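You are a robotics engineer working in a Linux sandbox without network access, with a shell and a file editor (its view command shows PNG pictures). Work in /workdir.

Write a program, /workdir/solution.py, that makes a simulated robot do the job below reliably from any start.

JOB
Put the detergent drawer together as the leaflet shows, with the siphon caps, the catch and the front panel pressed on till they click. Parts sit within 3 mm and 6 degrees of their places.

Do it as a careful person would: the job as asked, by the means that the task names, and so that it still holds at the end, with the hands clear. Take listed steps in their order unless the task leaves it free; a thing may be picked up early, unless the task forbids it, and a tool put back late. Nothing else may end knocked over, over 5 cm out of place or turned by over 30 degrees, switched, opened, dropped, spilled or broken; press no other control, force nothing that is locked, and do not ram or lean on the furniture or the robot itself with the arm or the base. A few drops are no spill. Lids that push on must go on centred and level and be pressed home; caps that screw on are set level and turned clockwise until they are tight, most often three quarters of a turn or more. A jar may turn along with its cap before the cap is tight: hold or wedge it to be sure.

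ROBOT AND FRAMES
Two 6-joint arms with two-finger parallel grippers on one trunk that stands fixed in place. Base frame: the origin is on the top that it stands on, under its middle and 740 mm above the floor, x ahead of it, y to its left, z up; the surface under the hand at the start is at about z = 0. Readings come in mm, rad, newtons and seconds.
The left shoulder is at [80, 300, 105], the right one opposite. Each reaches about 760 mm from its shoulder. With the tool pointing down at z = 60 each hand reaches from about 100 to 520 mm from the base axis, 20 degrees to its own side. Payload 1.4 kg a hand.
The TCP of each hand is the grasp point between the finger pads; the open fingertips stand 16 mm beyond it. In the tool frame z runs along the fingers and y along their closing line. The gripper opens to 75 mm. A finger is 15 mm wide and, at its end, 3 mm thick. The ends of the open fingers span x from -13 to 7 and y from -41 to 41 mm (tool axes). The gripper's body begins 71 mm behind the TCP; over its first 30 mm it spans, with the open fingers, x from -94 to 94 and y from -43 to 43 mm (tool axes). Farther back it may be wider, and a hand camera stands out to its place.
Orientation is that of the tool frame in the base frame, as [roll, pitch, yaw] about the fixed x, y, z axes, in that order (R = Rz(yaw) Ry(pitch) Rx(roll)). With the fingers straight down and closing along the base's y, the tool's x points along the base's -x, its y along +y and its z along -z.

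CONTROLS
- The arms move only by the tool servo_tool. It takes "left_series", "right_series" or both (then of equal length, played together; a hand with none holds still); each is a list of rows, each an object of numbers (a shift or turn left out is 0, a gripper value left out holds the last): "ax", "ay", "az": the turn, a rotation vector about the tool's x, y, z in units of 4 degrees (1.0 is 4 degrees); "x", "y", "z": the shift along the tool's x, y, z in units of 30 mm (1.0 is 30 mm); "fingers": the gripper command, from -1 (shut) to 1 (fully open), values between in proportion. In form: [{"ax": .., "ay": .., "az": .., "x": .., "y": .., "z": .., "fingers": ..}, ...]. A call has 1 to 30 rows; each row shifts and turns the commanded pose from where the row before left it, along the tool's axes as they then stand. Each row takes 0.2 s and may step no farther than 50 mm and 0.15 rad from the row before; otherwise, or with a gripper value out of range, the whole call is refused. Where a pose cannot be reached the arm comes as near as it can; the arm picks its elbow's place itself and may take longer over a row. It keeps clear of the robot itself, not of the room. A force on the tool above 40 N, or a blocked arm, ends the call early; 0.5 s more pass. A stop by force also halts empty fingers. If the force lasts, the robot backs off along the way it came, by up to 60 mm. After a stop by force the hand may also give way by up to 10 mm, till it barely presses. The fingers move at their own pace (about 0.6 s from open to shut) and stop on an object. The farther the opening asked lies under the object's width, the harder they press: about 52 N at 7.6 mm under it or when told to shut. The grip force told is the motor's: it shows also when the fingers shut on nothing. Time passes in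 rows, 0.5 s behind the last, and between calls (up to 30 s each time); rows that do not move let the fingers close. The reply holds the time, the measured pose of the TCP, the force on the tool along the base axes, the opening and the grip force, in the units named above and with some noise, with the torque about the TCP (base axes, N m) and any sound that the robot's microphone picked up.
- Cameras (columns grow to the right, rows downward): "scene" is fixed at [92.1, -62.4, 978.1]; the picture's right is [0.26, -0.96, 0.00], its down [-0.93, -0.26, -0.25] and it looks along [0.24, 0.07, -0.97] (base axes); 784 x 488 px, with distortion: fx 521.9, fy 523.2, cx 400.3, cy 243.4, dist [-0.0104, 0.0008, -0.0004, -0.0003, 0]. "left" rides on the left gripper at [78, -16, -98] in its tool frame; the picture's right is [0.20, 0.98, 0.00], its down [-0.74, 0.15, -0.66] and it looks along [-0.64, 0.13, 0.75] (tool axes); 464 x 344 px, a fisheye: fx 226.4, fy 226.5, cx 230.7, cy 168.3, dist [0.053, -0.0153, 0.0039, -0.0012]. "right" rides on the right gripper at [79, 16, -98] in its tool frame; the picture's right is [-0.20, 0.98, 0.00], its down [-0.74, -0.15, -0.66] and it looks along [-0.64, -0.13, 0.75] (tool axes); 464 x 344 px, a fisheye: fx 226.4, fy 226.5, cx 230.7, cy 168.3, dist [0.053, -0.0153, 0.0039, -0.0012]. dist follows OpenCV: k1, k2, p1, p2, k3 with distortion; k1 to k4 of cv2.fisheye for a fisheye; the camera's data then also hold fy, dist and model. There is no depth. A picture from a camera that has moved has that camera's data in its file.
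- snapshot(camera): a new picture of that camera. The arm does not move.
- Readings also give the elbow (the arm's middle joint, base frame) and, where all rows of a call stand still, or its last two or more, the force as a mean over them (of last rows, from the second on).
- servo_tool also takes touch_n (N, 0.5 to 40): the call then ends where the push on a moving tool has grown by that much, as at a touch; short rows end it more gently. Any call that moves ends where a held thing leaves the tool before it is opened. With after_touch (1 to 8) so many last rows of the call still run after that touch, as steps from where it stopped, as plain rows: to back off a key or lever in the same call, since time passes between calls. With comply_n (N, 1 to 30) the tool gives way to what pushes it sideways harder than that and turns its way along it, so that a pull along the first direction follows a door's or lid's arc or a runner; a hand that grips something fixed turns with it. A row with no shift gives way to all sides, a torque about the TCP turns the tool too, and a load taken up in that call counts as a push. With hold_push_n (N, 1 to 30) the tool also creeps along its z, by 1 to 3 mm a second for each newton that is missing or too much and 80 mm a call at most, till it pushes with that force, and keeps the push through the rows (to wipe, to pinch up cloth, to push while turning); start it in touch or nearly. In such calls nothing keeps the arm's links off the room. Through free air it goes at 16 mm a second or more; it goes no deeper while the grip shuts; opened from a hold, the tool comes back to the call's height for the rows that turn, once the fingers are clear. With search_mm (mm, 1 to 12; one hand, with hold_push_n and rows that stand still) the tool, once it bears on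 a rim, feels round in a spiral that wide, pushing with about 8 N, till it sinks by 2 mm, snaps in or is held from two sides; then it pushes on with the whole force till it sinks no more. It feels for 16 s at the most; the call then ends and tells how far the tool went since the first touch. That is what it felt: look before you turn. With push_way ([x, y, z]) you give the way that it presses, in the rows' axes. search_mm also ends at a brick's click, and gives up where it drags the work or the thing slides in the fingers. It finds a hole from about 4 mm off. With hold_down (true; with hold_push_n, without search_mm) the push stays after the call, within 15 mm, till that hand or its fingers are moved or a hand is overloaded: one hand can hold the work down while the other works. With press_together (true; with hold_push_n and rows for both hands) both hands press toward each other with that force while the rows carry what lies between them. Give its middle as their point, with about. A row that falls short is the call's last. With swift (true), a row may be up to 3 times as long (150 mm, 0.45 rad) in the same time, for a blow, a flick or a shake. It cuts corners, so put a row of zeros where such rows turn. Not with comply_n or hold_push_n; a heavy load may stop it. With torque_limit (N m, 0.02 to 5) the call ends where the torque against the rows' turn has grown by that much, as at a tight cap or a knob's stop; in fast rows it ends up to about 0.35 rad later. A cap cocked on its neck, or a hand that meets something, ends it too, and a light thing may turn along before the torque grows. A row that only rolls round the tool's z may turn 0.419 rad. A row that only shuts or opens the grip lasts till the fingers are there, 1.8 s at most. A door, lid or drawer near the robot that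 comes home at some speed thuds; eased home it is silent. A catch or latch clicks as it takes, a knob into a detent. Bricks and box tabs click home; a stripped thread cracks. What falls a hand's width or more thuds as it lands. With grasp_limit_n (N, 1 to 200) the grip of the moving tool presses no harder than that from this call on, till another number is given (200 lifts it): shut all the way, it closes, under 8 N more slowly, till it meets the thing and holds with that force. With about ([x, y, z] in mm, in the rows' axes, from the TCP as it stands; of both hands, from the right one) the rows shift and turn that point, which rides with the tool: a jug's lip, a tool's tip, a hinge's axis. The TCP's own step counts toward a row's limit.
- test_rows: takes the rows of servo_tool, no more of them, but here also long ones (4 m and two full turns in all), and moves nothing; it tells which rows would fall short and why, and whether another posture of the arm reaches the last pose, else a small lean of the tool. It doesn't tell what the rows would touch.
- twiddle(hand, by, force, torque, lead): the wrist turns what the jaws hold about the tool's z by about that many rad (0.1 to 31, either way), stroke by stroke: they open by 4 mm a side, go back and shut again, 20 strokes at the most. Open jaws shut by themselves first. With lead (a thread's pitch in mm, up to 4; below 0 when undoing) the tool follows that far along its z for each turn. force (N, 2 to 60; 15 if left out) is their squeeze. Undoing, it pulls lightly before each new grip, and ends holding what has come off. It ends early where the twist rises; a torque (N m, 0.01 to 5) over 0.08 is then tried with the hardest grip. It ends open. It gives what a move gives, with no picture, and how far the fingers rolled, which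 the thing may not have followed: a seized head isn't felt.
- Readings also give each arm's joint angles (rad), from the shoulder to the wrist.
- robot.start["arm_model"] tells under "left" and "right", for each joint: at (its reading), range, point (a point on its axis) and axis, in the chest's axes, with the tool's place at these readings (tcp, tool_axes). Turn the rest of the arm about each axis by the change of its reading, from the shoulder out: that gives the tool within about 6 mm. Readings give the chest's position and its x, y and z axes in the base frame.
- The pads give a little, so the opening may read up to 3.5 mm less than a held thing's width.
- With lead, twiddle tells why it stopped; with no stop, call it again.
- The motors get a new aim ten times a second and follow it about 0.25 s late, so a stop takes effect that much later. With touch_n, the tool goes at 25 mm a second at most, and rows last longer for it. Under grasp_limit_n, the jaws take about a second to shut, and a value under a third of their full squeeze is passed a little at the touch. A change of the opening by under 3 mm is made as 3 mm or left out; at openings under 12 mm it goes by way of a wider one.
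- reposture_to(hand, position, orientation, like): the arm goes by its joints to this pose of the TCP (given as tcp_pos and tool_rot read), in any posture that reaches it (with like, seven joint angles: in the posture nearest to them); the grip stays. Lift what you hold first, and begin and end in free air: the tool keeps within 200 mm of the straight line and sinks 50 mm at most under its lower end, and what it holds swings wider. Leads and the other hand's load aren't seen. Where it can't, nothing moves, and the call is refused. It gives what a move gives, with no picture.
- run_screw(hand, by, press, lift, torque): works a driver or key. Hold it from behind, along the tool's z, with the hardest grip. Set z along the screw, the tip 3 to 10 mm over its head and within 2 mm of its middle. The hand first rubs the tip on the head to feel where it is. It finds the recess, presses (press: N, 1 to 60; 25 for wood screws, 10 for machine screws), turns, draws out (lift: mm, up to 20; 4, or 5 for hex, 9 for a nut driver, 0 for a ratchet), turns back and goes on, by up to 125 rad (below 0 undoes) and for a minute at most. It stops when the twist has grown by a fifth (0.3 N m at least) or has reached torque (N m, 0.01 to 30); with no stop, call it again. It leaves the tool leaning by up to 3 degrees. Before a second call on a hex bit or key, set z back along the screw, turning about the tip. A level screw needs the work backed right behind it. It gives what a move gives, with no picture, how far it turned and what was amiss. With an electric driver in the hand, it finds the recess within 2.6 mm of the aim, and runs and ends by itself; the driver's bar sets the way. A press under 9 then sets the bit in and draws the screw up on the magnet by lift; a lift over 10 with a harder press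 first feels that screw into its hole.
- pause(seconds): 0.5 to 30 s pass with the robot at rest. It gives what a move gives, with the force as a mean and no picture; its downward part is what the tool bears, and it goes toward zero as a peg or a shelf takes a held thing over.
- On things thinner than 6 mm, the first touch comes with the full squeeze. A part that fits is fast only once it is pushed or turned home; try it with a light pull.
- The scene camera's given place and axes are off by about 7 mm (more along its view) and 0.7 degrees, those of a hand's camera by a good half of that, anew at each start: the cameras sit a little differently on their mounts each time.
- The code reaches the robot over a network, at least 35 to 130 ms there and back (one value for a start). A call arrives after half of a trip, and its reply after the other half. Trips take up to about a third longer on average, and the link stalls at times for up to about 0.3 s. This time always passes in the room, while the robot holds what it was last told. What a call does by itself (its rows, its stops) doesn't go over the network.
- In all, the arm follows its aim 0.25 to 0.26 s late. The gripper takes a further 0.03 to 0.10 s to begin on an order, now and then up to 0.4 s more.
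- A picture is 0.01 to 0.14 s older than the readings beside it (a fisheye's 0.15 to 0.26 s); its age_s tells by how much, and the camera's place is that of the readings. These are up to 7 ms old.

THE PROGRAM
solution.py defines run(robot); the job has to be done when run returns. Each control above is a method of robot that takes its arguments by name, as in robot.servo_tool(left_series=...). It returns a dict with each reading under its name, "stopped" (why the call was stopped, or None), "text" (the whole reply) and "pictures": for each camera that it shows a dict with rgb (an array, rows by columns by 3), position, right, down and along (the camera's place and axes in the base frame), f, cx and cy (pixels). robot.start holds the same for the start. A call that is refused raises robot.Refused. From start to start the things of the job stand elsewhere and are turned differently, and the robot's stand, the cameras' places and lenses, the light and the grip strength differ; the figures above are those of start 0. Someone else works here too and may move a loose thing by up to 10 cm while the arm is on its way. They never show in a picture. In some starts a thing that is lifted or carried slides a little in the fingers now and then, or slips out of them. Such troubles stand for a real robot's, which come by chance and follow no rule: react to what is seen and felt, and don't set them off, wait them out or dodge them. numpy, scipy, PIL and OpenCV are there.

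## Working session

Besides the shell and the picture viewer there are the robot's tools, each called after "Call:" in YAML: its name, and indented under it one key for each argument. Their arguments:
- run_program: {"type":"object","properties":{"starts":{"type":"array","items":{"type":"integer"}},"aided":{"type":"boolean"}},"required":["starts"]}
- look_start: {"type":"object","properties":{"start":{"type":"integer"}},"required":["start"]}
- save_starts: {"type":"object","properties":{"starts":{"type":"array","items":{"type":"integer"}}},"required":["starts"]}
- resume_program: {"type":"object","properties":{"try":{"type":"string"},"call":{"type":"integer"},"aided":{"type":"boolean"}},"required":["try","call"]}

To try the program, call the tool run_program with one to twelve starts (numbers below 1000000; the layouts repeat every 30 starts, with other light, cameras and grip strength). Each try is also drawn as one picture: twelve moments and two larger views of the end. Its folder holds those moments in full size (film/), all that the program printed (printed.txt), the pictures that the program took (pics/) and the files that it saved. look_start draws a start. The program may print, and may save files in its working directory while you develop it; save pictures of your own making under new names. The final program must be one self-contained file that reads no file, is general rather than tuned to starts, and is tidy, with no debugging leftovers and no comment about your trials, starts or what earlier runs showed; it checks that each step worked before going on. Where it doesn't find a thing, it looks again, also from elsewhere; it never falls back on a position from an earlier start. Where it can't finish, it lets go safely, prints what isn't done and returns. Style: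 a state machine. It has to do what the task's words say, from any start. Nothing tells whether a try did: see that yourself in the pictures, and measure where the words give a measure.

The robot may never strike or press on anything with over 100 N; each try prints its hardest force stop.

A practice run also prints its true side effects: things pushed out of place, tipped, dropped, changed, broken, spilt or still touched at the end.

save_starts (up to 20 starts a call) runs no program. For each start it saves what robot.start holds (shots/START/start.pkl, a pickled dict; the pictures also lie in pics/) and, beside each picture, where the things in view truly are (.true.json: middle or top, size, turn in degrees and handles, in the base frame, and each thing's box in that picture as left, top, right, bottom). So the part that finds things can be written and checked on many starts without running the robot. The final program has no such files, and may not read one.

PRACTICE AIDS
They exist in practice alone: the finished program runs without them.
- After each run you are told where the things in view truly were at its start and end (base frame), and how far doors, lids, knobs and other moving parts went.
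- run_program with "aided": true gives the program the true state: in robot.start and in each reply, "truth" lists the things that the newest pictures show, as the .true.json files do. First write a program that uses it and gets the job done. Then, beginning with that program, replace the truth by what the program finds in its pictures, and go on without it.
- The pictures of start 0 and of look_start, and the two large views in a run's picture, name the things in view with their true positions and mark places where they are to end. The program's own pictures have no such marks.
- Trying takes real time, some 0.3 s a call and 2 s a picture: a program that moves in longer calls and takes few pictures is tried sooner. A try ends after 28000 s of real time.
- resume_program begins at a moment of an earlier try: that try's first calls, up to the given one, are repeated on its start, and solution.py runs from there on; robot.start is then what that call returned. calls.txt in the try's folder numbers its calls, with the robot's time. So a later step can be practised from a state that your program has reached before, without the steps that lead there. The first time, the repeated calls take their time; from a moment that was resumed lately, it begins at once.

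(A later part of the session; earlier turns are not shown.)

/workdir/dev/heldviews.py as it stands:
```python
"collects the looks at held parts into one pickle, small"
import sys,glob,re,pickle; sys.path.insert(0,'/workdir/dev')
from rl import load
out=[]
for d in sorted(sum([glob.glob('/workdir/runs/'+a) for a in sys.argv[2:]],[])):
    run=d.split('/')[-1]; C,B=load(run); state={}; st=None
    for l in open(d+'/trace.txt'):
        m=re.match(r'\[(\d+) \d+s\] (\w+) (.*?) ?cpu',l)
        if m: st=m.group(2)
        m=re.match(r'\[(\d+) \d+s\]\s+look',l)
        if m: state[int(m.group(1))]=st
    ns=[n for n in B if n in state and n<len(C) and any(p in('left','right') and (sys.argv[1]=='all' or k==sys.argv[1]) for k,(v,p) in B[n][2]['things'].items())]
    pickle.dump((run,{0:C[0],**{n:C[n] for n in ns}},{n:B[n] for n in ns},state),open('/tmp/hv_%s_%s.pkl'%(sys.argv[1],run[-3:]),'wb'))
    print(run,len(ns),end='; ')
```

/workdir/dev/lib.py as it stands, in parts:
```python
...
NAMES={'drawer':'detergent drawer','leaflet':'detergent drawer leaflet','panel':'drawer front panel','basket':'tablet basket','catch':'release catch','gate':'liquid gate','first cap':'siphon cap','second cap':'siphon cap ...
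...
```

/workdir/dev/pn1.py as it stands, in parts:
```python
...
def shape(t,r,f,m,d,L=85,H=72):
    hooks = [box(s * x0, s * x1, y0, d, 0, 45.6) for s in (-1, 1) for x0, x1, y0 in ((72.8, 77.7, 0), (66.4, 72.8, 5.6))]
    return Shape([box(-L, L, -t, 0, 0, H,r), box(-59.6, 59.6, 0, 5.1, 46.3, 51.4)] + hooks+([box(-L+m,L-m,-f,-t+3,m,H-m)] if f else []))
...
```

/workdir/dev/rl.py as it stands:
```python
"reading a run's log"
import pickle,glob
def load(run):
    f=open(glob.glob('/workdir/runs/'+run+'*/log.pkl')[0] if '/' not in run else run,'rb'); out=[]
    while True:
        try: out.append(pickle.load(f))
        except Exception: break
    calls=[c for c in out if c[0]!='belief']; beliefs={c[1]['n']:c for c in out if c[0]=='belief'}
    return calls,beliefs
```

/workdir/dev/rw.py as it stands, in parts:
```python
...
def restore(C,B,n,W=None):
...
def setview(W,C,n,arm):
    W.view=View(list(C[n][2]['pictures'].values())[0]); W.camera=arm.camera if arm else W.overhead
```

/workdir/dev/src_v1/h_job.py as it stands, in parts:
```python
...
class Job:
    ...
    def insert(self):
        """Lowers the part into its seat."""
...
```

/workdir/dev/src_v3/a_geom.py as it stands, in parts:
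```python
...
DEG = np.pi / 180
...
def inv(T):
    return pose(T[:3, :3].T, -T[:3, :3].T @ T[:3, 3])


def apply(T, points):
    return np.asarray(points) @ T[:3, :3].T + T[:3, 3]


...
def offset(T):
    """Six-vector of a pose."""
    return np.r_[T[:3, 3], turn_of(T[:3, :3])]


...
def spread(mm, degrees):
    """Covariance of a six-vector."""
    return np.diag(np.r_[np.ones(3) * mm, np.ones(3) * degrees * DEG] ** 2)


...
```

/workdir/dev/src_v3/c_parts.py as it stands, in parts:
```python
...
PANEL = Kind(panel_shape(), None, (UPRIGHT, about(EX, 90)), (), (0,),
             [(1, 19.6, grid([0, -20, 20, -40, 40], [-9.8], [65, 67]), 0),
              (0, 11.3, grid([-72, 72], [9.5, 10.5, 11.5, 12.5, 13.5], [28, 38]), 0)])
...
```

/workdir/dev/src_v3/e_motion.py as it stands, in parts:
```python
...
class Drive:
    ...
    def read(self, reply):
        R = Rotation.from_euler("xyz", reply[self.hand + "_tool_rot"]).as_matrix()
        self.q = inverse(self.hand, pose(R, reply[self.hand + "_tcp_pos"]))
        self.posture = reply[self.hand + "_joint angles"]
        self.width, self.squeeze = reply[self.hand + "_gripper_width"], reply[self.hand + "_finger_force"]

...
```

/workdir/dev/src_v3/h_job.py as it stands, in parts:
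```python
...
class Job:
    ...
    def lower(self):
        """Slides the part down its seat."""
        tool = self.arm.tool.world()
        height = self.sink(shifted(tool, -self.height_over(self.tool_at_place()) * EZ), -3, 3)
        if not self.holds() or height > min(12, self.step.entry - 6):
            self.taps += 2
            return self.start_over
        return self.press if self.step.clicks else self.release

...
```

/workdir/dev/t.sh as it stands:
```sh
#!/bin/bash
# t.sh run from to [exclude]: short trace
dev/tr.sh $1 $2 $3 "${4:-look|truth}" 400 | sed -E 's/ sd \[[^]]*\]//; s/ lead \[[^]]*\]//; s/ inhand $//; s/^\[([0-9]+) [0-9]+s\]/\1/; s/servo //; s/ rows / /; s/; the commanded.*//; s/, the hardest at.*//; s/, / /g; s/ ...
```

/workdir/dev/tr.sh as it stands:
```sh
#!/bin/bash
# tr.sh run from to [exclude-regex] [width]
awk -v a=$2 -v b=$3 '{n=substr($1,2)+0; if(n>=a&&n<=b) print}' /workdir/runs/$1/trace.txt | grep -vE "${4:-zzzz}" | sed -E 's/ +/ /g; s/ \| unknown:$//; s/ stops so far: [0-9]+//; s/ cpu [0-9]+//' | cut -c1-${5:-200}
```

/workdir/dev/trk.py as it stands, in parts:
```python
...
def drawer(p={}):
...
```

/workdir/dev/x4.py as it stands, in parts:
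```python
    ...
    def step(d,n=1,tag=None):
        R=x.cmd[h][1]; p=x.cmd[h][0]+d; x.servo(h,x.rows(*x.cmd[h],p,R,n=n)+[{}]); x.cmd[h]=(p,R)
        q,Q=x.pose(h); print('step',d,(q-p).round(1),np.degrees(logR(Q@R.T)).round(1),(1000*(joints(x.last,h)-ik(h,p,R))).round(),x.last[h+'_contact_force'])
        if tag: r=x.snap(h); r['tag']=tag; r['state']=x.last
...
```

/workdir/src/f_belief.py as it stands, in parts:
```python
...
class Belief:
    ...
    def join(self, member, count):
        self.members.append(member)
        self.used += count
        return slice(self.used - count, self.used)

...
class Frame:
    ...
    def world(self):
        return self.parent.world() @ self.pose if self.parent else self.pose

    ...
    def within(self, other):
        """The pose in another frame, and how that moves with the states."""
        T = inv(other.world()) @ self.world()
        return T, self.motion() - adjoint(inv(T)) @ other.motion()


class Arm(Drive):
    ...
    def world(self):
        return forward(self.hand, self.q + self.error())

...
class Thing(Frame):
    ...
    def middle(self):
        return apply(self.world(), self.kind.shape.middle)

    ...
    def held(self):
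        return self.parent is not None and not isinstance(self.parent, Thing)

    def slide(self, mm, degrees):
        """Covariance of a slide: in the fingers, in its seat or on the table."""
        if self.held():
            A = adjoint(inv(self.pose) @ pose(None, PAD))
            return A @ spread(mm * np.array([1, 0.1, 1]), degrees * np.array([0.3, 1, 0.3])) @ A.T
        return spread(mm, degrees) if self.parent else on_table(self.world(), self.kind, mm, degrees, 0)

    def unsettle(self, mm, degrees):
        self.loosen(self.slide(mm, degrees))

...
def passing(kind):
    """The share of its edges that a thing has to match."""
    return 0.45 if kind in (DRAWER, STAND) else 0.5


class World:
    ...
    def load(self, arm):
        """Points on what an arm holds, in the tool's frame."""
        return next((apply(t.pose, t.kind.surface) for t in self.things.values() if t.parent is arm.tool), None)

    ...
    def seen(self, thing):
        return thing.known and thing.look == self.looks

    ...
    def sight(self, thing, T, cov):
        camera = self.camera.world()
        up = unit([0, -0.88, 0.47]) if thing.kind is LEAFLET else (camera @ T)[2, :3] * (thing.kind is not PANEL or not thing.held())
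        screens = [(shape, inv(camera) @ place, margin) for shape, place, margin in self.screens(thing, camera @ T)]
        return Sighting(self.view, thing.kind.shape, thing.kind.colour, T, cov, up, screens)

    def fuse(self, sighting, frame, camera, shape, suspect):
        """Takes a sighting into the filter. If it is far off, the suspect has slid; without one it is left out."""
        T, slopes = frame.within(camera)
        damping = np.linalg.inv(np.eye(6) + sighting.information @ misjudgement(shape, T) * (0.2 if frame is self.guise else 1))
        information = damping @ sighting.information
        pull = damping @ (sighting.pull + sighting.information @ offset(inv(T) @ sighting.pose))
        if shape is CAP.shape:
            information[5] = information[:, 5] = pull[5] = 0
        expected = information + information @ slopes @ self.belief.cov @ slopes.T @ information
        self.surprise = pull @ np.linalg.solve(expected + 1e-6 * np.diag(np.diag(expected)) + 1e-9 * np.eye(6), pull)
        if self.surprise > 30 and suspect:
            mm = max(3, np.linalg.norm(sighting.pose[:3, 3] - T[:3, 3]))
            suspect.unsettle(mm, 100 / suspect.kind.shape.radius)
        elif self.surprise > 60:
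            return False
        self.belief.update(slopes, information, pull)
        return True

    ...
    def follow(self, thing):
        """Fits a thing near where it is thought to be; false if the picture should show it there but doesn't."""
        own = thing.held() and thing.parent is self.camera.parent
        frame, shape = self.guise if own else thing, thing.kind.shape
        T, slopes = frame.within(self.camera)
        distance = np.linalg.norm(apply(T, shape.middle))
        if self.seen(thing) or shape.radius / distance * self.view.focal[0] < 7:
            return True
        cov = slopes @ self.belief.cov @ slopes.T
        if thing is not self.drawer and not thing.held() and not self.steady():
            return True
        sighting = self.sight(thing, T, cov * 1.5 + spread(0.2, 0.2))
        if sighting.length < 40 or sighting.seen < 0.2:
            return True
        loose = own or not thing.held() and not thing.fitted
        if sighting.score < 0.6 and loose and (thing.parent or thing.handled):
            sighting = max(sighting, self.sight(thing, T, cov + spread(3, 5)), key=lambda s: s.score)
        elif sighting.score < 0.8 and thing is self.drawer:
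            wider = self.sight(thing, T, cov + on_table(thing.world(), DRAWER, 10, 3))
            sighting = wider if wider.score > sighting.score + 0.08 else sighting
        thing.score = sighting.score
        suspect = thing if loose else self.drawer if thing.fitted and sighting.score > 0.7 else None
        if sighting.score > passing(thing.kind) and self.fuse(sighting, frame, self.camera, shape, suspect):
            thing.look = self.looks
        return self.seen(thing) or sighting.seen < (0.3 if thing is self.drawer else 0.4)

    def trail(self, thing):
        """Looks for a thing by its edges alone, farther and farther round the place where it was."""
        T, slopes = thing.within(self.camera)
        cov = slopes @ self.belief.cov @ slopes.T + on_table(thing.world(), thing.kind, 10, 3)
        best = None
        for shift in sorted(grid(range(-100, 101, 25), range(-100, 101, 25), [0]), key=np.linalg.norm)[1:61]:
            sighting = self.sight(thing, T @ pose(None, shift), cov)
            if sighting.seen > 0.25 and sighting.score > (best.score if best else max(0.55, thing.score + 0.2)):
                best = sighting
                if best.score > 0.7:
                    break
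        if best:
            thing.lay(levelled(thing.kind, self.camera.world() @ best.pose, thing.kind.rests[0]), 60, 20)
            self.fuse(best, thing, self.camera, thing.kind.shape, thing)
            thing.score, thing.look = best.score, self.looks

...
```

```bash
cd /workdir; python3 dev/heldviews.py all '017_*' '018_*' >/dev/null; cat > /tmp/r3.py <<'E'
import sys; sys.path.insert(0,'/workdir/dev')
from rw import *
def err(W,t,truth,T):
    d=next((x for x in truth if x['name']=='detergent drawer'),None); w=W.camera.world()@T; m=apply(w,t.kind.shape.middle)
    c=[x for x in truth if x['name']==NAMES.get(t.name,t.name)]
    if not c or not d: return np.zeros(3)*np.nan,0
    p=min(c,key=lambda x:np.linalg.norm(m-x['centre']))
    return (m-W.drawer.middle())-(np.array(p['centre'])-d['centre']),np.degrees(np.arccos(w[2,2]))-p['tilt']
rows=[]
for f in sorted(glob.glob('/tmp/hv_all_*.pkl'))[int(sys.argv[1])::2]:
    run,C,B,st=pickle.load(open(f,'rb')); W=None
    for n in sorted(B):
        if st[n] not in('watch','hook','enter','carry'): continue
        W,arm,only=restore(C,B,n,W); t=next(t for t in W.things.values() if t.held())
        if arm is None: continue
        own=t.parent is arm.tool
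        setview(W,C,n,arm); W.looks+=1; W.follow(W.drawer); truth=C[n][2]['truth']
        if not W.seen(W.drawer): continue
        T,sl=(W.guise if own else t).within(W.camera); cov=sl@W.belief.cov@sl.T
        a=W.sight(t,T,cov*1.5+spread(.2,.2)); b=W.sight(t,T,cov*1.5+spread(.2,.2)+t.slide(8 if t.kind is PANEL else 4,6))
        if a.length<40 or a.seen<.2: continue
        rows.append((run[-3:],n,st[n],t.name.split()[0],own,a.score,b.score,a.seen,b.seen,err(W,t,truth,T),err(W,t,truth,a.pose),err(W,t,truth,b.pose)))
pickle.dump(rows,open('/tmp/rows%s.pkl'%sys.argv[1],'wb'))
E
export OMP_NUM_THREADS=1 OPENBLAS_NUM_THREADS=1; (python3 /tmp/r3.py 0 & python3 /tmp/r3.py 1; wait); cat > /tmp/r4.py <<'E'
import pickle,numpy as np,collections
R=sorted(pickle.load(open('/tmp/rows0.pkl','rb'))+pickle.load(open('/tmp/rows1.pkl','rb')),key=lambda r:r[:2]); print(len(R))
f=lambda e:'(%s t%.0f)'%(' '.join('%.0f'%x for x in e[0]),e[1]); size=lambda e:np.hypot(np.linalg.norm(e[0]),e[1]*.5)
G=collections.defaultdict(list)
for r in R:
    if size(r[9])<3.5: G[r[3],r[4]].append(r[5])
for k,v in sorted(G.items()): print(k,len(v),np.percentile(v,[5,25,50,75]).round(2))
for r in R:
    if r[3]=='panel' and (r[4] or r[0] in('126','136','143')): continue
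    if r[6]>r[5]+.1 and r[6]>.55 and abs(size(r[11])-size(r[9]))>1.5: print(*r[:4],'own' if r[4] else 'HELP','%.2f->%.2f seen %.2f->%.2f'%r[5:9],f(r[9]),f(r[11]),'GOOD' if size(r[11])<size(r[9]) else 'bad')
E
python3 /tmp/r4.py
```

```text
2913
('basket', False) 118 [0.43 0.53 0.64 0.71]
('basket', True) 137 [0.55 0.58 0.62 0.71]
('bleach', False) 80 [0.63 0.68 0.73 0.76]
('bleach', True) 127 [0.63 0.65 0.72 0.78]
('catch', False) 142 [0.5  0.61 0.68 0.82]
('catch', True) 212 [0.57 0.66 0.78 0.84]
('first', False) 56 [0.35 0.5  0.59 0.64]
('first', True) 92 [0.39 0.49 0.6  0.68]
('gate', False) 77 [0.39 0.65 0.73 0.77]
('gate', True) 104 [0.62 0.73 0.75 0.76]
('panel', False) 43 [0.53 0.59 0.67 0.75]
('panel', True) 125 [0.48 0.52 0.58 0.64]
('second', False) 63 [0.46 0.53 0.58 0.62]
('second', True) 90 [0.42 0.5  0.57 0.7 ]
('softener', False) 131 [0.58 0.63 0.67 0.73]
('softener', True) 194 [0.6  0.69 0.78 0.82]
120 402 enter first HELP 0.32->0.56 seen 0.75->0.72 (1 -1 5 t1) (-0 -1 -2 t1) GOOD
120 405 enter first HELP 0.28->0.55 seen 0.80->0.81 (2 -0 4 t-0) (1 0 -2 t-0) GOOD
121 151 enter catch HELP 0.00->0.66 seen 0.69->0.65 (2 -3 -1 t-1) (-2 -2 -6 t-0) bad
121 215 enter gate own 0.45->0.77 seen 0.87->0.80 (-0 3 -12 t-2) (0 2 -1 t-1) GOOD
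121 220 carry gate own 0.63->0.77 seen 0.83->0.80 (1 4 -12 t1) (1 3 -2 t0) GOOD
121 231 enter gate own 0.56->0.78 seen 0.83->0.79 (-0 3 -7 t-1) (0 3 -0 t-0) GOOD
121 234 enter gate own 0.62->0.78 seen 0.82->0.79 (-0 2 -7 t-1) (-0 2 -1 t-0) GOOD
121 485 enter softener HELP 0.27->0.64 seen 0.59->0.61 (2 -6 1 t0) (-0 -3 -3 t1) GOOD
122 124 watch catch HELP 0.72->0.90 seen 0.88->0.82 (-2 -2 -7 t-3) (0 3 -0 t2) GOOD
122 132 enter catch own 0.62->0.96 seen 0.56->0.42 (-1 -0 -1 t-4) (-2 -3 -3 t5) bad
122 142 enter catch own 0.62->0.95 seen 0.54->0.44 (-0 -0 -2 t-7) (-1 -3 -4 t5) bad
122 157 watch catch HELP 0.68->0.88 seen 0.86->0.85 (1 -2 -7 t-4) (0 0 -0 t3) GOOD
122 159 enter catch own 0.68->0.95 seen 0.52->0.44 (-1 2 -2 t-1) (-1 -2 -4 t5) bad
122 160 enter catch HELP 0.69->0.80 seen 0.65->0.65 (-0 6 -2 t-0) (-1 1 -3 t-0) GOOD
122 165 enter catch own 0.57->0.91 seen 0.56->0.46 (-1 -0 -3 t-5) (-1 -3 -5 t5) bad
122 166 enter catch HELP 0.23->0.90 seen 0.82->0.79 (-1 -3 -10 t3) (-1 2 -2 t-3) GOOD
122 169 enter catch HELP 0.02->0.87 seen 0.86->0.78 (-2 -3 -9 t4) (-0 3 -1 t-3) GOOD
122 175 enter catch own 0.63->0.96 seen 0.54->0.44 (-0 1 -1 t-4) (-1 -2 -3 t5) bad
122 195 enter catch HELP 0.77->0.89 seen 0.81->0.81 (-0 2 -1 t-8) (0 1 0 t-4) GOOD
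122 206 watch catch HELP 0.72->0.89 seen 0.84->0.84 (1 -1 -8 t-3) (0 1 0 t3) GOOD
122 209 enter catch HELP 0.43->0.87 seen 0.61->0.84 (-1 0 -7 t4) (-0 2 -2 t-1) GOOD
122 240 enter catch own 0.61->0.95 seen 0.54->0.44 (-0 1 -2 t-7) (-1 -3 -4 t6) bad
123 156 enter catch HELP 0.43->0.81 seen 0.60->0.67 (6 5 1 t0) (6 6 -4 t1) bad
123 159 enter catch HELP 0.46->0.82 seen 0.61->0.67 (6 2 -1 t2) (5 5 -4 t-0) bad
124 87 hook panel HELP 0.63->0.75 seen 0.88->0.88 (-1 -9 0 t1) (-0 -4 1 t0) GOOD
124 172 enter catch own 0.69->0.93 seen 0.61->0.48 (2 2 -2 t-3) (1 -0 -4 t7) bad
124 183 watch catch HELP 0.71->0.86 seen 0.86->0.81 (-0 -1 -7 t-6) (1 5 -0 t2) GOOD
124 196 watch catch HELP 0.68->0.87 seen 0.88->0.80 (0 -1 -7 t-6) (2 3 0 t1) GOOD
124 198 enter catch own 0.69->0.95 seen 0.61->0.48 (-0 7 -4 t0) (-0 1 -5 t8) GOOD
124 218 enter catch own 0.71->0.94 seen 0.60->0.48 (2 3 -2 t-5) (1 -1 -5 t7) bad
124 235 enter catch HELP 0.66->0.82 seen 0.84->0.84 (2 5 -1 t-6) (2 3 -1 t-3) GOOD
124 240 carry catch own 0.76->0.92 seen 0.61->0.48 (2 1 -3 t-2) (1 -2 -4 t8) bad
124 255 enter catch own 0.66->0.94 seen 0.61->0.48 (1 2 -2 t-2) (0 -1 -4 t8) bad
124 258 enter catch own 0.69->0.94 seen 0.61->0.48 (2 3 -2 t-2) (1 -0 -4 t7) bad
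124 390 carry basket own 0.40->0.75 seen 0.71->0.77 (-1 -8 -10 t1) (0 -3 2 t-1) GOOD
124 543 enter first HELP 0.22->0.56 seen 0.82->0.85 (2 -2 4 t3) (1 1 -1 t1) GOOD
125 301 enter softener own 0.33->0.66 seen 0.82->0.82 (-0 -2 -0 t0) (-4 -2 1 t1) bad
125 304 enter softener own 0.32->0.66 seen 0.82->0.82 (1 -1 0 t-1) (-4 -1 0 t-0) bad
125 307 enter softener own 0.33->0.67 seen 0.80->0.82 (1 -0 1 t-2) (-4 -1 0 t-1) bad
125 314 enter softener own 0.33->0.66 seen 0.82->0.82 (0 -1 1 t-1) (-4 -1 1 t-0) bad
125 324 enter softener own 0.26->0.68 seen 0.81->0.82 (1 -0 2 t-1) (-4 -0 -0 t0) bad
125 472 enter second own 0.07->0.65 seen 0.65->0.57 (2 2 -0 t-6) (-1 -1 0 t-2) GOOD
126 378 enter catch HELP 0.61->0.82 seen 0.57->0.56 (1 1 -0 t-0) (1 3 1 t1) bad
126 657 enter first HELP 0.26->0.68 seen 0.83->0.90 (6 -4 -0 t1) (3 -0 -3 t-0) GOOD
126 677 enter first HELP 0.03->0.62 seen 0.90->0.87 (13 -7 -0 t-0) (8 -2 -4 t0) GOOD
126 739 enter second HELP 0.22->0.65 seen 0.78->0.86 (-0 4 1 t0) (-1 2 -6 t1) bad
126 741 enter second own 0.10->0.75 seen 0.77->0.74 (0 -4 -5 t1) (1 -1 -0 t0) GOOD
126 744 enter second own 0.27->0.75 seen 0.77->0.74 (1 -5 -4 t-1) (1 -2 -0 t-1) GOOD
127 502 watch catch HELP 0.01->0.65 seen 0.68->0.63 (6 4 5 t4) (-0 -6 -2 t-1) GOOD
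128 174 enter catch HELP 0.40->0.63 seen 0.59->0.62 (0 -6 -2 t1) (0 -4 -2 t0) GOOD
129 383 enter first own 0.49->0.65 seen 0.71->0.74 (1 0 -11 t0) (1 -0 -0 t1) GOOD
129 386 enter first own 0.40->0.56 seen 0.71->0.72 (1 0 -9 t-1) (1 0 -0 t0) GOOD
129 421 enter second HELP 0.17->0.57 seen 0.80->0.83 (-2 -6 0 t-0) (-4 -5 -9 t1) bad
129 424 enter second HELP 0.33->0.56 seen 0.81->0.82 (-2 -3 1 t-1) (-2 -2 -4 t-0) bad
129 430 enter second HELP 0.23->0.56 seen 0.80->0.81 (-1 -3 2 t1) (-2 -3 -5 t1) bad
130 384 enter softener own 0.26->0.60 seen 0.86->0.86 (-3 -2 1 t-1) (-7 -1 0 t-0) bad
130 385 enter softener HELP 0.39->0.78 seen 0.61->0.60 (-7 -2 0 t-1) (-3 -2 1 t-0) GOOD
130 387 enter softener own 0.26->0.59 seen 0.86->0.86 (-3 -2 1 t-1) (-7 -2 1 t-0) bad
130 388 enter softener HELP 0.39->0.76 seen 0.61->0.60 (-7 -2 1 t-0) (-3 -3 2 t-0) GOOD
130 390 enter softener own 0.26->0.59 seen 0.87->0.86 (-3 -2 1 t-1) (-7 -2 1 t0) bad
130 391 enter softener HELP 0.40->0.78 seen 0.61->0.60 (-7 -2 1 t0) (-2 -3 1 t-1) GOOD
130 394 enter softener own 0.26->0.58 seen 0.87->0.86 (-3 -2 2 t-1) (-8 -2 1 t0) bad
130 395 enter softener HELP 0.42->0.82 seen 0.62->0.60 (-8 -2 1 t-0) (-3 -2 1 t-1) GOOD
130 397 enter softener own 0.26->0.59 seen 0.86->0.87 (-3 -2 1 t-1) (-8 -2 1 t0) bad
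130 398 enter softener HELP 0.40->0.79 seen 0.61->0.60 (-8 -2 1 t-0) (-3 -2 1 t-1) GOOD
130 402 enter softener HELP 0.43->0.81 seen 0.61->0.60 (-7 -2 0 t-0) (-3 -2 1 t-1) GOOD
130 404 enter softener own 0.26->0.60 seen 0.86->0.86 (1 -1 1 t-1) (-4 -2 -1 t0) bad
130 405 enter softener HELP 0.42->0.80 seen 0.62->0.60 (-7 -2 -0 t-0) (-2 -2 1 t-1) GOOD
131 131 enter catch HELP 0.61->0.77 seen 0.65->0.72 (5 -5 -6 t1) (5 -2 -5 t0) GOOD
131 134 enter catch HELP 0.50->0.79 seen 0.65->0.71 (3 -5 -6 t-3) (3 -3 -4 t-1) GOOD
131 147 watch catch HELP 0.32->0.79 seen 0.69->0.68 (1 -2 -7 t-2) (1 1 1 t-1) GOOD
131 150 enter catch HELP 0.21->0.68 seen 0.64->0.76 (5 -5 -5 t-1) (5 -0 -3 t-1) GOOD
131 153 enter catch HELP 0.18->0.66 seen 0.65->0.76 (4 -5 -5 t-1) (4 -1 -3 t-1) GOOD
131 171 watch catch HELP 0.68->0.82 seen 0.68->0.69 (-0 -1 -5 t-2) (0 2 1 t-1) GOOD
131 192 watch catch HELP 0.17->0.81 seen 0.58->0.73 (1 -3 -7 t-2) (1 1 -0 t-2) GOOD
131 195 enter catch HELP 0.39->0.69 seen 0.71->0.75 (1 -3 -3 t-3) (1 1 -1 t-1) GOOD
131 201 enter catch HELP 0.11->0.73 seen 0.67->0.73 (0 -1 -5 t-2) (0 2 1 t-2) GOOD
131 204 enter catch HELP 0.06->0.68 seen 0.67->0.74 (0 -1 -5 t-1) (0 2 1 t-1) GOOD
131 240 enter catch HELP 0.47->0.64 seen 0.63->0.76 (3 -3 -4 t-0) (2 -0 -2 t1) GOOD
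131 246 enter catch HELP 0.36->0.73 seen 0.53->0.76 (0 -1 -9 t-1) (1 2 -1 t1) GOOD
131 250 enter catch HELP 0.41->0.70 seen 0.52->0.76 (2 0 -3 t3) (1 2 1 t-2) GOOD
131 253 enter catch HELP 0.34->0.80 seen 0.52->0.78 (-1 -1 -9 t-1) (-0 3 1 t-1) GOOD
131 272 enter catch HELP 0.44->0.59 seen 0.65->0.76 (4 -4 -7 t-1) (3 -2 -3 t-2) GOOD
131 275 enter catch HELP 0.50->0.60 seen 0.71->0.83 (3 -2 -6 t-2) (1 -1 -2 t1) GOOD
131 281 enter catch HELP 0.25->0.64 seen 0.70->0.84 (3 -1 -8 t4) (1 -0 -1 t1) GOOD
131 285 enter catch HELP 0.29->0.67 seen 0.58->0.84 (2 -1 -9 t-0) (0 2 1 t0) GOOD
131 294 enter catch HELP 0.20->0.61 seen 0.52->0.84 (2 -3 -10 t-1) (1 1 1 t-2) GOOD
131 298 enter catch HELP 0.21->0.64 seen 0.50->0.86 (2 -3 -9 t-0) (1 2 2 t0) GOOD
131 335 watch gate HELP 0.11->0.64 seen 0.66->0.59 (12 -0 5 t-1) (-0 -0 -0 t1) GOOD
131 415 carry basket own 0.27->0.61 seen 0.94->0.89 (0 -1 -11 t-1) (1 -2 2 t1) GOOD
131 446 enter basket own 0.25->0.67 seen 0.94->0.89 (-4 -2 -9 t-2) (-3 -1 3 t-0) GOOD
131 449 enter basket own 0.25->0.69 seen 0.93->0.88 (-3 -1 -8 t-1) (-2 0 2 t0) GOOD
131 452 enter basket own 0.30->0.68 seen 0.90->0.89 (-2 -1 -5 t-1) (-2 0 3 t0) GOOD
131 453 enter basket HELP 0.30->0.59 seen 0.75->0.81 (-2 1 3 t0) (-3 0 -5 t-1) bad
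131 609 carry basket own 0.23->0.65 seen 0.89->0.88 (-1 1 -10 t1) (-0 -1 3 t0) GOOD
131 841 carry bleach own 0.22->0.68 seen 0.96->0.93 (0 -4 -12 t-1) (1 -3 2 t-1) GOOD
131 850 enter bleach HELP 0.21->0.58 seen 0.71->0.83 (16 5 0 t-0) (14 2 -11 t-0) bad
131 852 enter bleach own 0.17->0.66 seen 0.97->0.93 (-1 -4 -11 t-1) (-0 -1 0 t-0) GOOD
131 853 enter bleach HELP 0.26->0.63 seen 0.72->0.84 (15 5 0 t-0) (14 2 -11 t-1) bad
131 855 enter bleach own 0.18->0.66 seen 0.97->0.93 (-1 -3 -10 t-1) (-0 -0 0 t-0) GOOD
131 858 enter bleach own 0.19->0.66 seen 0.96->0.93 (-0 -5 -9 t-1) (0 -1 0 t-1) GOOD
131 892 carry bleach own 0.22->0.68 seen 0.95->0.93 (2 -4 -10 t-1) (2 -3 2 t-1) GOOD
131 903 carry bleach own 0.22->0.67 seen 0.97->0.93 (-1 -4 -14 t-0) (0 -1 0 t-0) GOOD
131 914 enter bleach own 0.18->0.65 seen 0.97->0.93 (-1 -4 -12 t-1) (-0 -1 -0 t-0) GOOD
131 917 enter bleach own 0.18->0.65 seen 0.97->0.93 (-0 -4 -10 t-1) (-0 -1 0 t0) GOOD
131 920 enter bleach own 0.18->0.65 seen 0.96->0.93 (-0 -5 -8 t-1) (-0 -2 1 t0) GOOD
131 932 enter bleach HELP 0.01->0.57 seen 0.70->0.84 (19 5 -0 t-0) (16 1 -14 t0) bad
131 934 carry bleach own 0.21->0.68 seen 0.96->0.93 (1 -7 -10 t-1) (2 -3 3 t-1) GOOD
131 945 carry bleach own 0.22->0.67 seen 0.96->0.93 (1 -6 -11 t-0) (2 -3 2 t-0) GOOD
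131 1002 carry bleach own 0.17->0.67 seen 0.98->0.93 (-0 -4 -12 t-2) (1 -3 1 t-1) GOOD
133 196 carry gate own 0.60->0.78 seen 0.68->0.68 (0 -1 6 t-1) (0 -0 1 t1) GOOD
134 124 enter catch own 0.45->0.76 seen 0.37->0.37 (1 -1 -3 t-0) (1 -3 -6 t2) bad
134 125 enter catch HELP 0.61->0.73 seen 0.37->0.60 (2 -3 -6 t2) (2 -1 -0 t1) GOOD
134 128 enter catch HELP 0.32->0.85 seen 0.65->0.60 (2 -2 -7 t-2) (2 -1 -1 t-2) GOOD
134 131 enter catch HELP 0.58->0.81 seen 0.44->0.60 (2 -2 -7 t-3) (2 -1 -1 t-2) GOOD
134 134 enter catch HELP 0.33->0.85 seen 0.65->0.59 (2 -1 -6 t-3) (2 -1 -1 t-2) GOOD
135 117 carry catch own 0.76->0.90 seen 0.58->0.51 (1 1 1 t1) (1 -2 -3 t7) bad
140 207 enter gate HELP 0.17->0.82 seen 0.79->0.75 (-3 -4 -11 t-2) (-3 -1 1 t-0) GOOD
141 149 enter catch HELP 0.40->0.65 seen 0.70->0.48 (1 2 3 t-1) (1 1 0 t-0) GOOD
```

```bash
cd /workdir; python3 dev/edges.py catch 134:117 134:119 134:124 122:132 124:172 135:117
```

```text
(no output)
```

View /workdir/view/a.png

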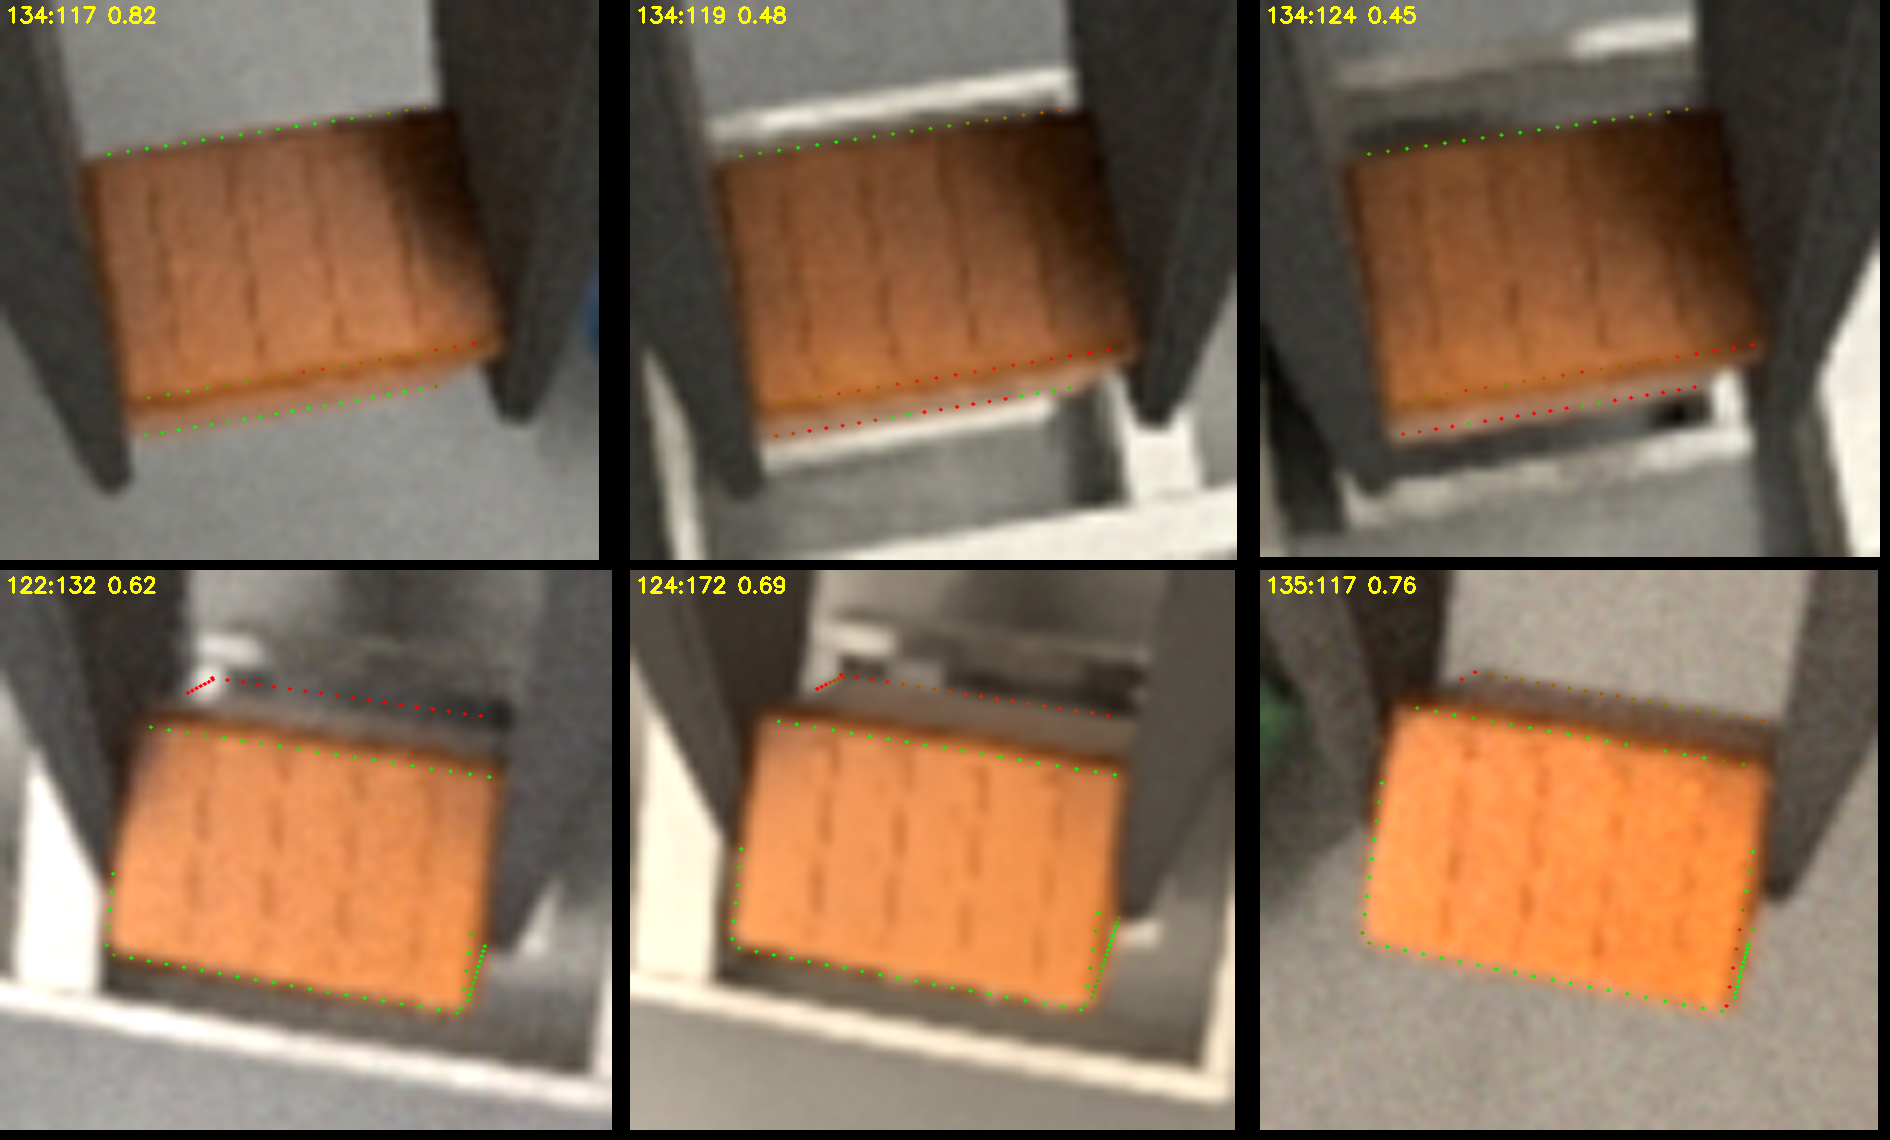

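```bash
cd /workdir; python3 - <<'E'
p='src/f_belief.py'; s=open(p).read()
old=s[s.index("        loose = own or not thing.held() and not thing.fitted\n"):s.index("    def trail(self, thing):")]
new='''        if thing is self.drawer:
            doubtful, slide, better = 0.8, thing.slide(10, 3), sighting.score + 0.08
        else:
            doubtful = 0 if thing.fitted or not (thing.parent or thing.handled) else 0.42 if own else 0.7
            slide, better = thing.slide(max(shape.radius / 12, 4), 6), max(sighting.score + 0.12, 0.58)
        if sighting.score < doubtful:
            wider = self.sight(thing, T, cov * 1.5 + spread(0.2, 0.2) + slide)
            sighting = wider if wider.score > better else sighting
        thing.score = sighting.score
        if thing.fitted:
            suspect = self.drawer if sighting.score > 0.7 else None
        else:
            suspect = thing if sighting.score > 0.58 or not thing.handled else None
        needed = 0.7 if own and thing.kind is PANEL else passing(thing.kind)
        if sighting.score > needed and self.fuse(sighting, frame, self.camera, shape, suspect):
            thing.look = self.looks
        return self.seen(thing) or sighting.seen < (0.3 if thing is self.drawer else 0.4)

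'''
s=s.replace(old,new)
old=s[s.index("            mm = max(3, np.linalg.norm(sighting.pose"):s.index("        elif self.surprise > 60:")]
s=s.replace(old,'''            move = offset(inv(T) @ sighting.pose)
            degrees = np.linalg.norm(move[3:]) / DEG * (suspect.kind.shape is shape)
            suspect.unsettle(max(np.linalg.norm(move[:3]), 3), max(degrees, 100 / suspect.kind.shape.radius))
''')
open(p,'w').write(s)
p='src/h_job.py'; s=open(p).read()
s=s.replace("height > min(12, self.step.entry - 6)","height > min(12, self.step.entry / 3)")
open(p,'w').write(s)
E
dev/t.sh 018_start136 566 576 "truth" 230; echo; dev/t.sh 018_start143 440 466 "truth|off" 230; grep -h -A1 -E "out of reach|would meet" runs/018_start136/trace.txt runs/018_start143/trace.txt | cut -c1-420
```

```text
566 look left drawer:0.79/58%/x1 first:0.70/48%/x9
567 l 2 [392.3 152.2 78.7] F [-0.3 -0.5 0.0] w 35.9 0.0 
568 l 8 [393.5 150.7 117.5] F [0.3 1.0 -2.8] w 35.9 0.1 
569 look left drawer:0.83/59%/x1 first:0.71/75%/x4
569 check first cap
569 checked first cap taps 1 [0.66 0.37 2.12 -0.08 -0.3 0. ] click accept
569 accept first cap
569 next_step first cap
569 plan second cap
569 plan second cap left w 16 pad [0. 0. 62.] -41 +45 [289. -75. 14.] [300. 80. 0.]
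569 reach second cap
570 r 28 [255.1 4.3 314.3] F [-0.9 -3.2 -3.0] w 0.0 42.4 
570 recover second cap
571 r 5 [256.1 4.9 313.6] F [1.6 0.9 -2.9] w 0.0 42.1 
571 inspect second cap
572 repos r 0 [256.2 4.9 313.6] F [-0.4 -0.3 -1.3] w 0.0 42.5 
573 r 18 [244.2 -149.3 113.0] F [-3.8 -1.4 -3.3] w 0.0 42.1 
574 look right stand:0.89/96%/x3 second:0.83/99%/x2
574 plan second cap
574 plan second cap left w 16 pad [0. 0. 62.] -41 +45 [289. -75. 14.] [300. 80. 0.]
574 reach second cap
575 r 16 [270.6 -445.2 390.5] F [0.1 0.4 -4.3] w 0.0 42.2 
576 l 25 [257.5 -50.2 105.3] F [-0.1 0.8 2.4] w 74.8 0.1 

440 look left drawer:0.80/80%/x0 gate:0.64/64%/x0
440 checked gate taps 0 [0.56 -0.4 0.53 -0.46 -0.18 0.17] accept
440 accept gate
440 next_step gate
440 plan basket
440 plan basket right w 46 pad [0. 0. 55.] +15 +15 [102. 167. 28.] final
440 reach basket
441 l 23 [279.2 448.8 382.8] F [0.4 -1.1 -1.9] w 0.0 41.6 
442 r 17 [97.1 176.5 119.0] F [-0.5 -0.5 0.3] w 74.9 0.0 
443 look right basket:0.86/85%/x6
443 straddle basket
444 r 5 [102.9 171.1 98.3] F [0.6 5.2 1.0] w 66.1 0.1 
445 r 8 [100.7 171.6 86.6] F [-1.4 -4.6 -0.4] w 66.1 0.0 
446 look right basket:0.80/88%/x7
447 r 5 [99.0 173.0 79.8] F [0.4 1.5 2.8] w 66.1 0.2 
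447 recover basket
448 r 8 [99.4 171.1 110.5] F [-3.1 -10.0 -3.7] w 66.1 0.0 
448 inspect basket
449 repos r 0 [99.5 171.0 110.7] F [-3.1 -6.5 -2.4] w 66.1 0.0 
450 r 9 [95.4 165.5 122.5] F [1.9 7.6 1.4] w 0.0 38.2 
451 look right basket:0.83/93%/x4 bleach:0.52/23%/x2 first:0.52/90%/x8 stand:0.68/100%/x6
451 plan basket
451 plan basket left w 50 pad [0. 11. 55.] +15 +15 [103. 167. 28.] final
451 reach basket
452 r 28 [269.9 -444.0 392.3] F [1.6 0.6 -1.6] w 0.0 38.3 
453 l 25 [98.6 169.2 130.4] F [1.7 -0.6 2.4] w 74.5 0.1 
454 look left drawer:0.84/64%/x1 basket:0.89/89%/x3
454 straddle basket
455 l 7 [99.3 169.5 86.4] F [-0.9 0.1 2.1] w 69.6 0.1 
456 l 8 [99.8 170.3 79.5] F [1.9 -0.3 2.0] w 69.6 0.0 
457 look left drawer:0.86/42%/x2 basket:0.71/90%/x1
458 l 8 [100.3 173.0 78.7] F [1.3 0.9 1.6] w 69.6 0.1 
459 look left drawer:0.86/42%/x1 basket:0.69/93%/x1
460 l 5 [99.9 172.8 77.8] F [1.4 -0.3 2.0] w 69.6 0.1 
460 recover basket
461 l 13 [100.1 181.0 136.9] F [1.3 0.6 -3.3] w 69.6 0.1 
461 inspect basket
462 repos l 0 [100.1 180.8 136.8] F [0.7 1.5 -1.9] w 69.6 0.0 
463 l 10 [73.7 151.9 126.4] F [1.4 -1.3 2.5] w 0.0 41.9 
464 look left drawer:0.83/58%/x2 panel:0.71/98%/x1 basket:0.83/93%/x4 first:0.53/98%/x8 softener:0.72/90%/x3 stand:0.80/93%/x1 second:0.74/100%/x2
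464 plan basket
464 plan basket left w 46 pad [0. 0. 57.] -15 -15 [103. 167. 28.] final
464 reach basket
465 l 27 [92.4 161.8 114.2] F [1.1 0.5 2.1] w 74.2 0.0 
466 look left drawer:0.66/60%/x2 basket:0.91/100%/x3
466 straddle basket
```

```bash
cd /workdir; dev/t.sh 018_start140 117 144 "glide" 200; dev/t.sh 018_start132 402 421 "glide|off" 200
```

```text
117 look left drawer:0.89/29%/x1 catch:0.96/75%/x1
117 vs truth drawer(0 -8 0 t0/0 y-67/-66) catch(5 -5 0 t90/90 y-156/-74)
117 ribbing 1.51
117 ribbing 0.10
117 ribbing 0.11
117 ribbing 0.15
117 plan catch
117 plan catch left w 30 pad [-8. 0. 29.] +45 -45 [260. 322. 10.] [340. 240. 0.]
117 reach catch
118 l 30 [246.3 380.5 225.6] F [1.1 3.4 2.4] w 75.0 0.1 
119 l 11 [247.6 339.9 113.0] F [-0.7 1.4 1.7] w 75.0 0.0 
120 look left basket:0.91/85%/x1 catch:0.92/75%/x1
120 vs truth basket(7 -7 -0 t0/0 y-78/103) catch(4 -5 0 t90/90 y-40/-74)
120 straddle catch
121 l 6 [247.3 339.1 50.9] F [-1.5 1.0 2.1] w 50.0 0.0 
122 l 8 [247.4 338.1 44.2] F [-1.4 1.1 1.5] w 50.0 0.1 
123 look left catch:0.75/83%/x6
123 vs truth catch(4 -5 0 t90/90 y-58/-74)
123 off 2.51 [-0.94 -2.2 18.8 ] [-0.57 0.74 -0.26]
124 l 8 [247.3 339.4 42.5] F [-0.9 0.1 3.2] w 50.0 0.0 
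125 look left catch:0.77/83%/x1
125 vs truth catch(4 -5 0 t90/90 y-56/-74)
125 off 1.44 [-0.91 -1.05 16.94] [-0.34 0.23 -0. ]
126 l 5 [247.7 339.8 30.8] F [-1.9 1.1 7.7] w 49.8 0.1 
126 sink to 0.3 got 5.2
127 look left catch:0.77/87%/x1
127 vs truth catch(4 -5 0 t90/90 y-67/-74)
128 l 2 [247.8 339.8 30.5] F [-2.3 0.8 12.9] w 49.6 0.0 
129 l 4 [252.3 345.0 49.0] F [-1.3 -0.3 -3.6] w 50.0 0.0 
129 sink to 20.0 got 23.5
130 l 8 [249.2 340.5 44.5] F [-1.4 0.1 2.9] w 50.0 0.1 
131 look left catch:0.74/83%/x0
131 vs truth catch(4 -5 0 t90/90 y-70/-74)
131 off 1.11 [1.06 0.09 19. ] [0.13 0.11 0.19]
132 l 6 [247.0 339.1 30.5] F [-1.9 0.4 8.7] w 49.8 0.2 
132 sink to 0.3 got 4.9
133 look left catch:0.75/86%/x1
133 vs truth catch(4 -5 0 t90/90 y-80/-74)
134 l 2 [246.6 339.2 30.1] F [-2.5 1.5 11.9] w 49.6 0.0 
135 l 4 [250.6 344.5 48.7] F [0.0 -0.8 -3.8] w 50.0 0.1 
135 sink to 20.0 got 23.1
136 l 8 [247.2 340.9 43.4] F [-1.6 1.1 2.1] w 50.0 0.0 
137 look left catch:0.77/83%/x0
137 vs truth catch(4 -5 0 t90/90 y-77/-74)
137 off 1.16 [-1.08 0.36 17.6 ] [-0.14 -0.04 -0.04]
138 l 5 [246.7 339.7 30.5] F [-1.9 1.0 7.0] w 49.8 0.0 
138 sink to 0.3 got 4.6
139 look left catch:0.75/86%/x0
139 vs truth catch(4 -5 0 t90/90 y-82/-74)
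140 l 2 [246.8 339.7 30.2] F [-3.0 1.1 11.4] w 49.6 0.1 
141 l 4 [252.5 344.5 48.4] F [-0.9 0.5 -3.3] w 50.0 0.1 
141 sink to 20.0 got 22.6
141 back_off catch
142 l 10 [254.1 345.7 111.3] F [0.1 0.3 -3.1] w 50.0 0.0 
143 look left catch:0.94/75%/x1
143 vs truth catch(3 -5 0 t90/90 y-80/-74)
143 plan catch
143 plan catch left w 30 pad [-8. 0. 27.] +30 -60 [258. 322. 10.] final
143 reach catch
144 l 7 [248.7 338.1 113.3] F [1.1 4.0 1.1] w 75.0 0.1 
402 look left second:0.65/82%/x3
402 vs truth second(8 0 -0 t0/0 y135/32)
402 plan second cap
402 plan second cap left w 16 pad [0. 0. 62.] +15 +15 [262. -39. 34.] final
402 reach second cap
403 l 9 [255.5 -40.5 109.7] F [0.6 0.5 -3.0] w 74.8 0.1 
404 look left panel:0.86/36%/x2 second:0.77/100%/x1 stand:0.93/100%/x1
404 vs truth panel(6 1 -0 t0/0 y-88/-88) second(8 0 -0 t0/0 y135/32)
404 straddle second cap
405 l 4 [254.8 -39.7 100.8] F [0.8 -0.1 2.8] w 36.0 0.1 
406 l 8 [254.7 -40.8 94.2] F [0.3 -0.4 2.5] w 36.0 0.0 
407 look left second:0.78/100%/x3
407 vs truth second(8 0 -1 t0/0 y135/32)
408 l 8 [253.2 -40.2 90.7] F [1.2 0.5 2.9] w 36.0 0.1 
409 look left second:0.78/100%/x0
409 vs truth second(8 0 -1 t0/0 y135/32)
410 l 6 [252.7 -40.0 70.5] F [0.1 -0.1 2.4] w 36.0 0.0 
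410 sink to 0.3 got 0.6
411 look left second:0.72/100%/x0
411 vs truth second(8 0 -1 t0/0 y135/32)
411 grip second cap
412 l 2 [252.3 -39.8 67.5] F [0.1 2.0 3.6] w 28.2 57.4 
413 l 2 [252.3 -39.8 67.5] F [-0.3 0.2 2.0] w 36.0 0.1 
414 l 8 [252.6 -40.9 106.4] F [-0.4 1.4 -3.9] w 36.0 0.1 
415 look left second:0.79/100%/x1
415 vs truth second(7 1 -1 t0/0 y135/33)
415 plan second cap
415 plan second cap left w 16 pad [0. 0. 62.] +15 +15 [261. -38. 33.] final
415 reach second cap
416 l 30 [255.3 -40.7 105.4] F [-0.6 -1.0 1.2] w 75.1 0.0 
417 l 3 [255.3 -40.7 105.3] F [-0.7 2.2 -0.4] w 75.1 0.0 
418 look left softener:0.77/81%/x2 stand:0.88/77%/x1 panel:MISS(0.45) second cap:MISS(0.48)
418 vs truth panel(6 1 -0 t0/0 y-88/-88) softener(5 1 -0 t0/0 y92/-89) second(7 1 -1 t0/0 y-75/33)
418 inspect second cap
419 l 12 [294.6 -31.8 148.3] F [1.4 -4.2 2.2] w 0.0 39.9 
420 look left second:0.60/100%/x6 stand:0.87/90%/x3
420 vs truth second(7 0 -1 t0/0 y-75/33)
420 plan second cap
420 plan second cap left w 16 pad [0. 0. 62.] +15 +15 [261. -39. 33.] final
420 reach second cap
421 l 11 [256.9 -41.7 110.6] F [-1.5 7.7 -3.1] w 74.5 0.0 
```

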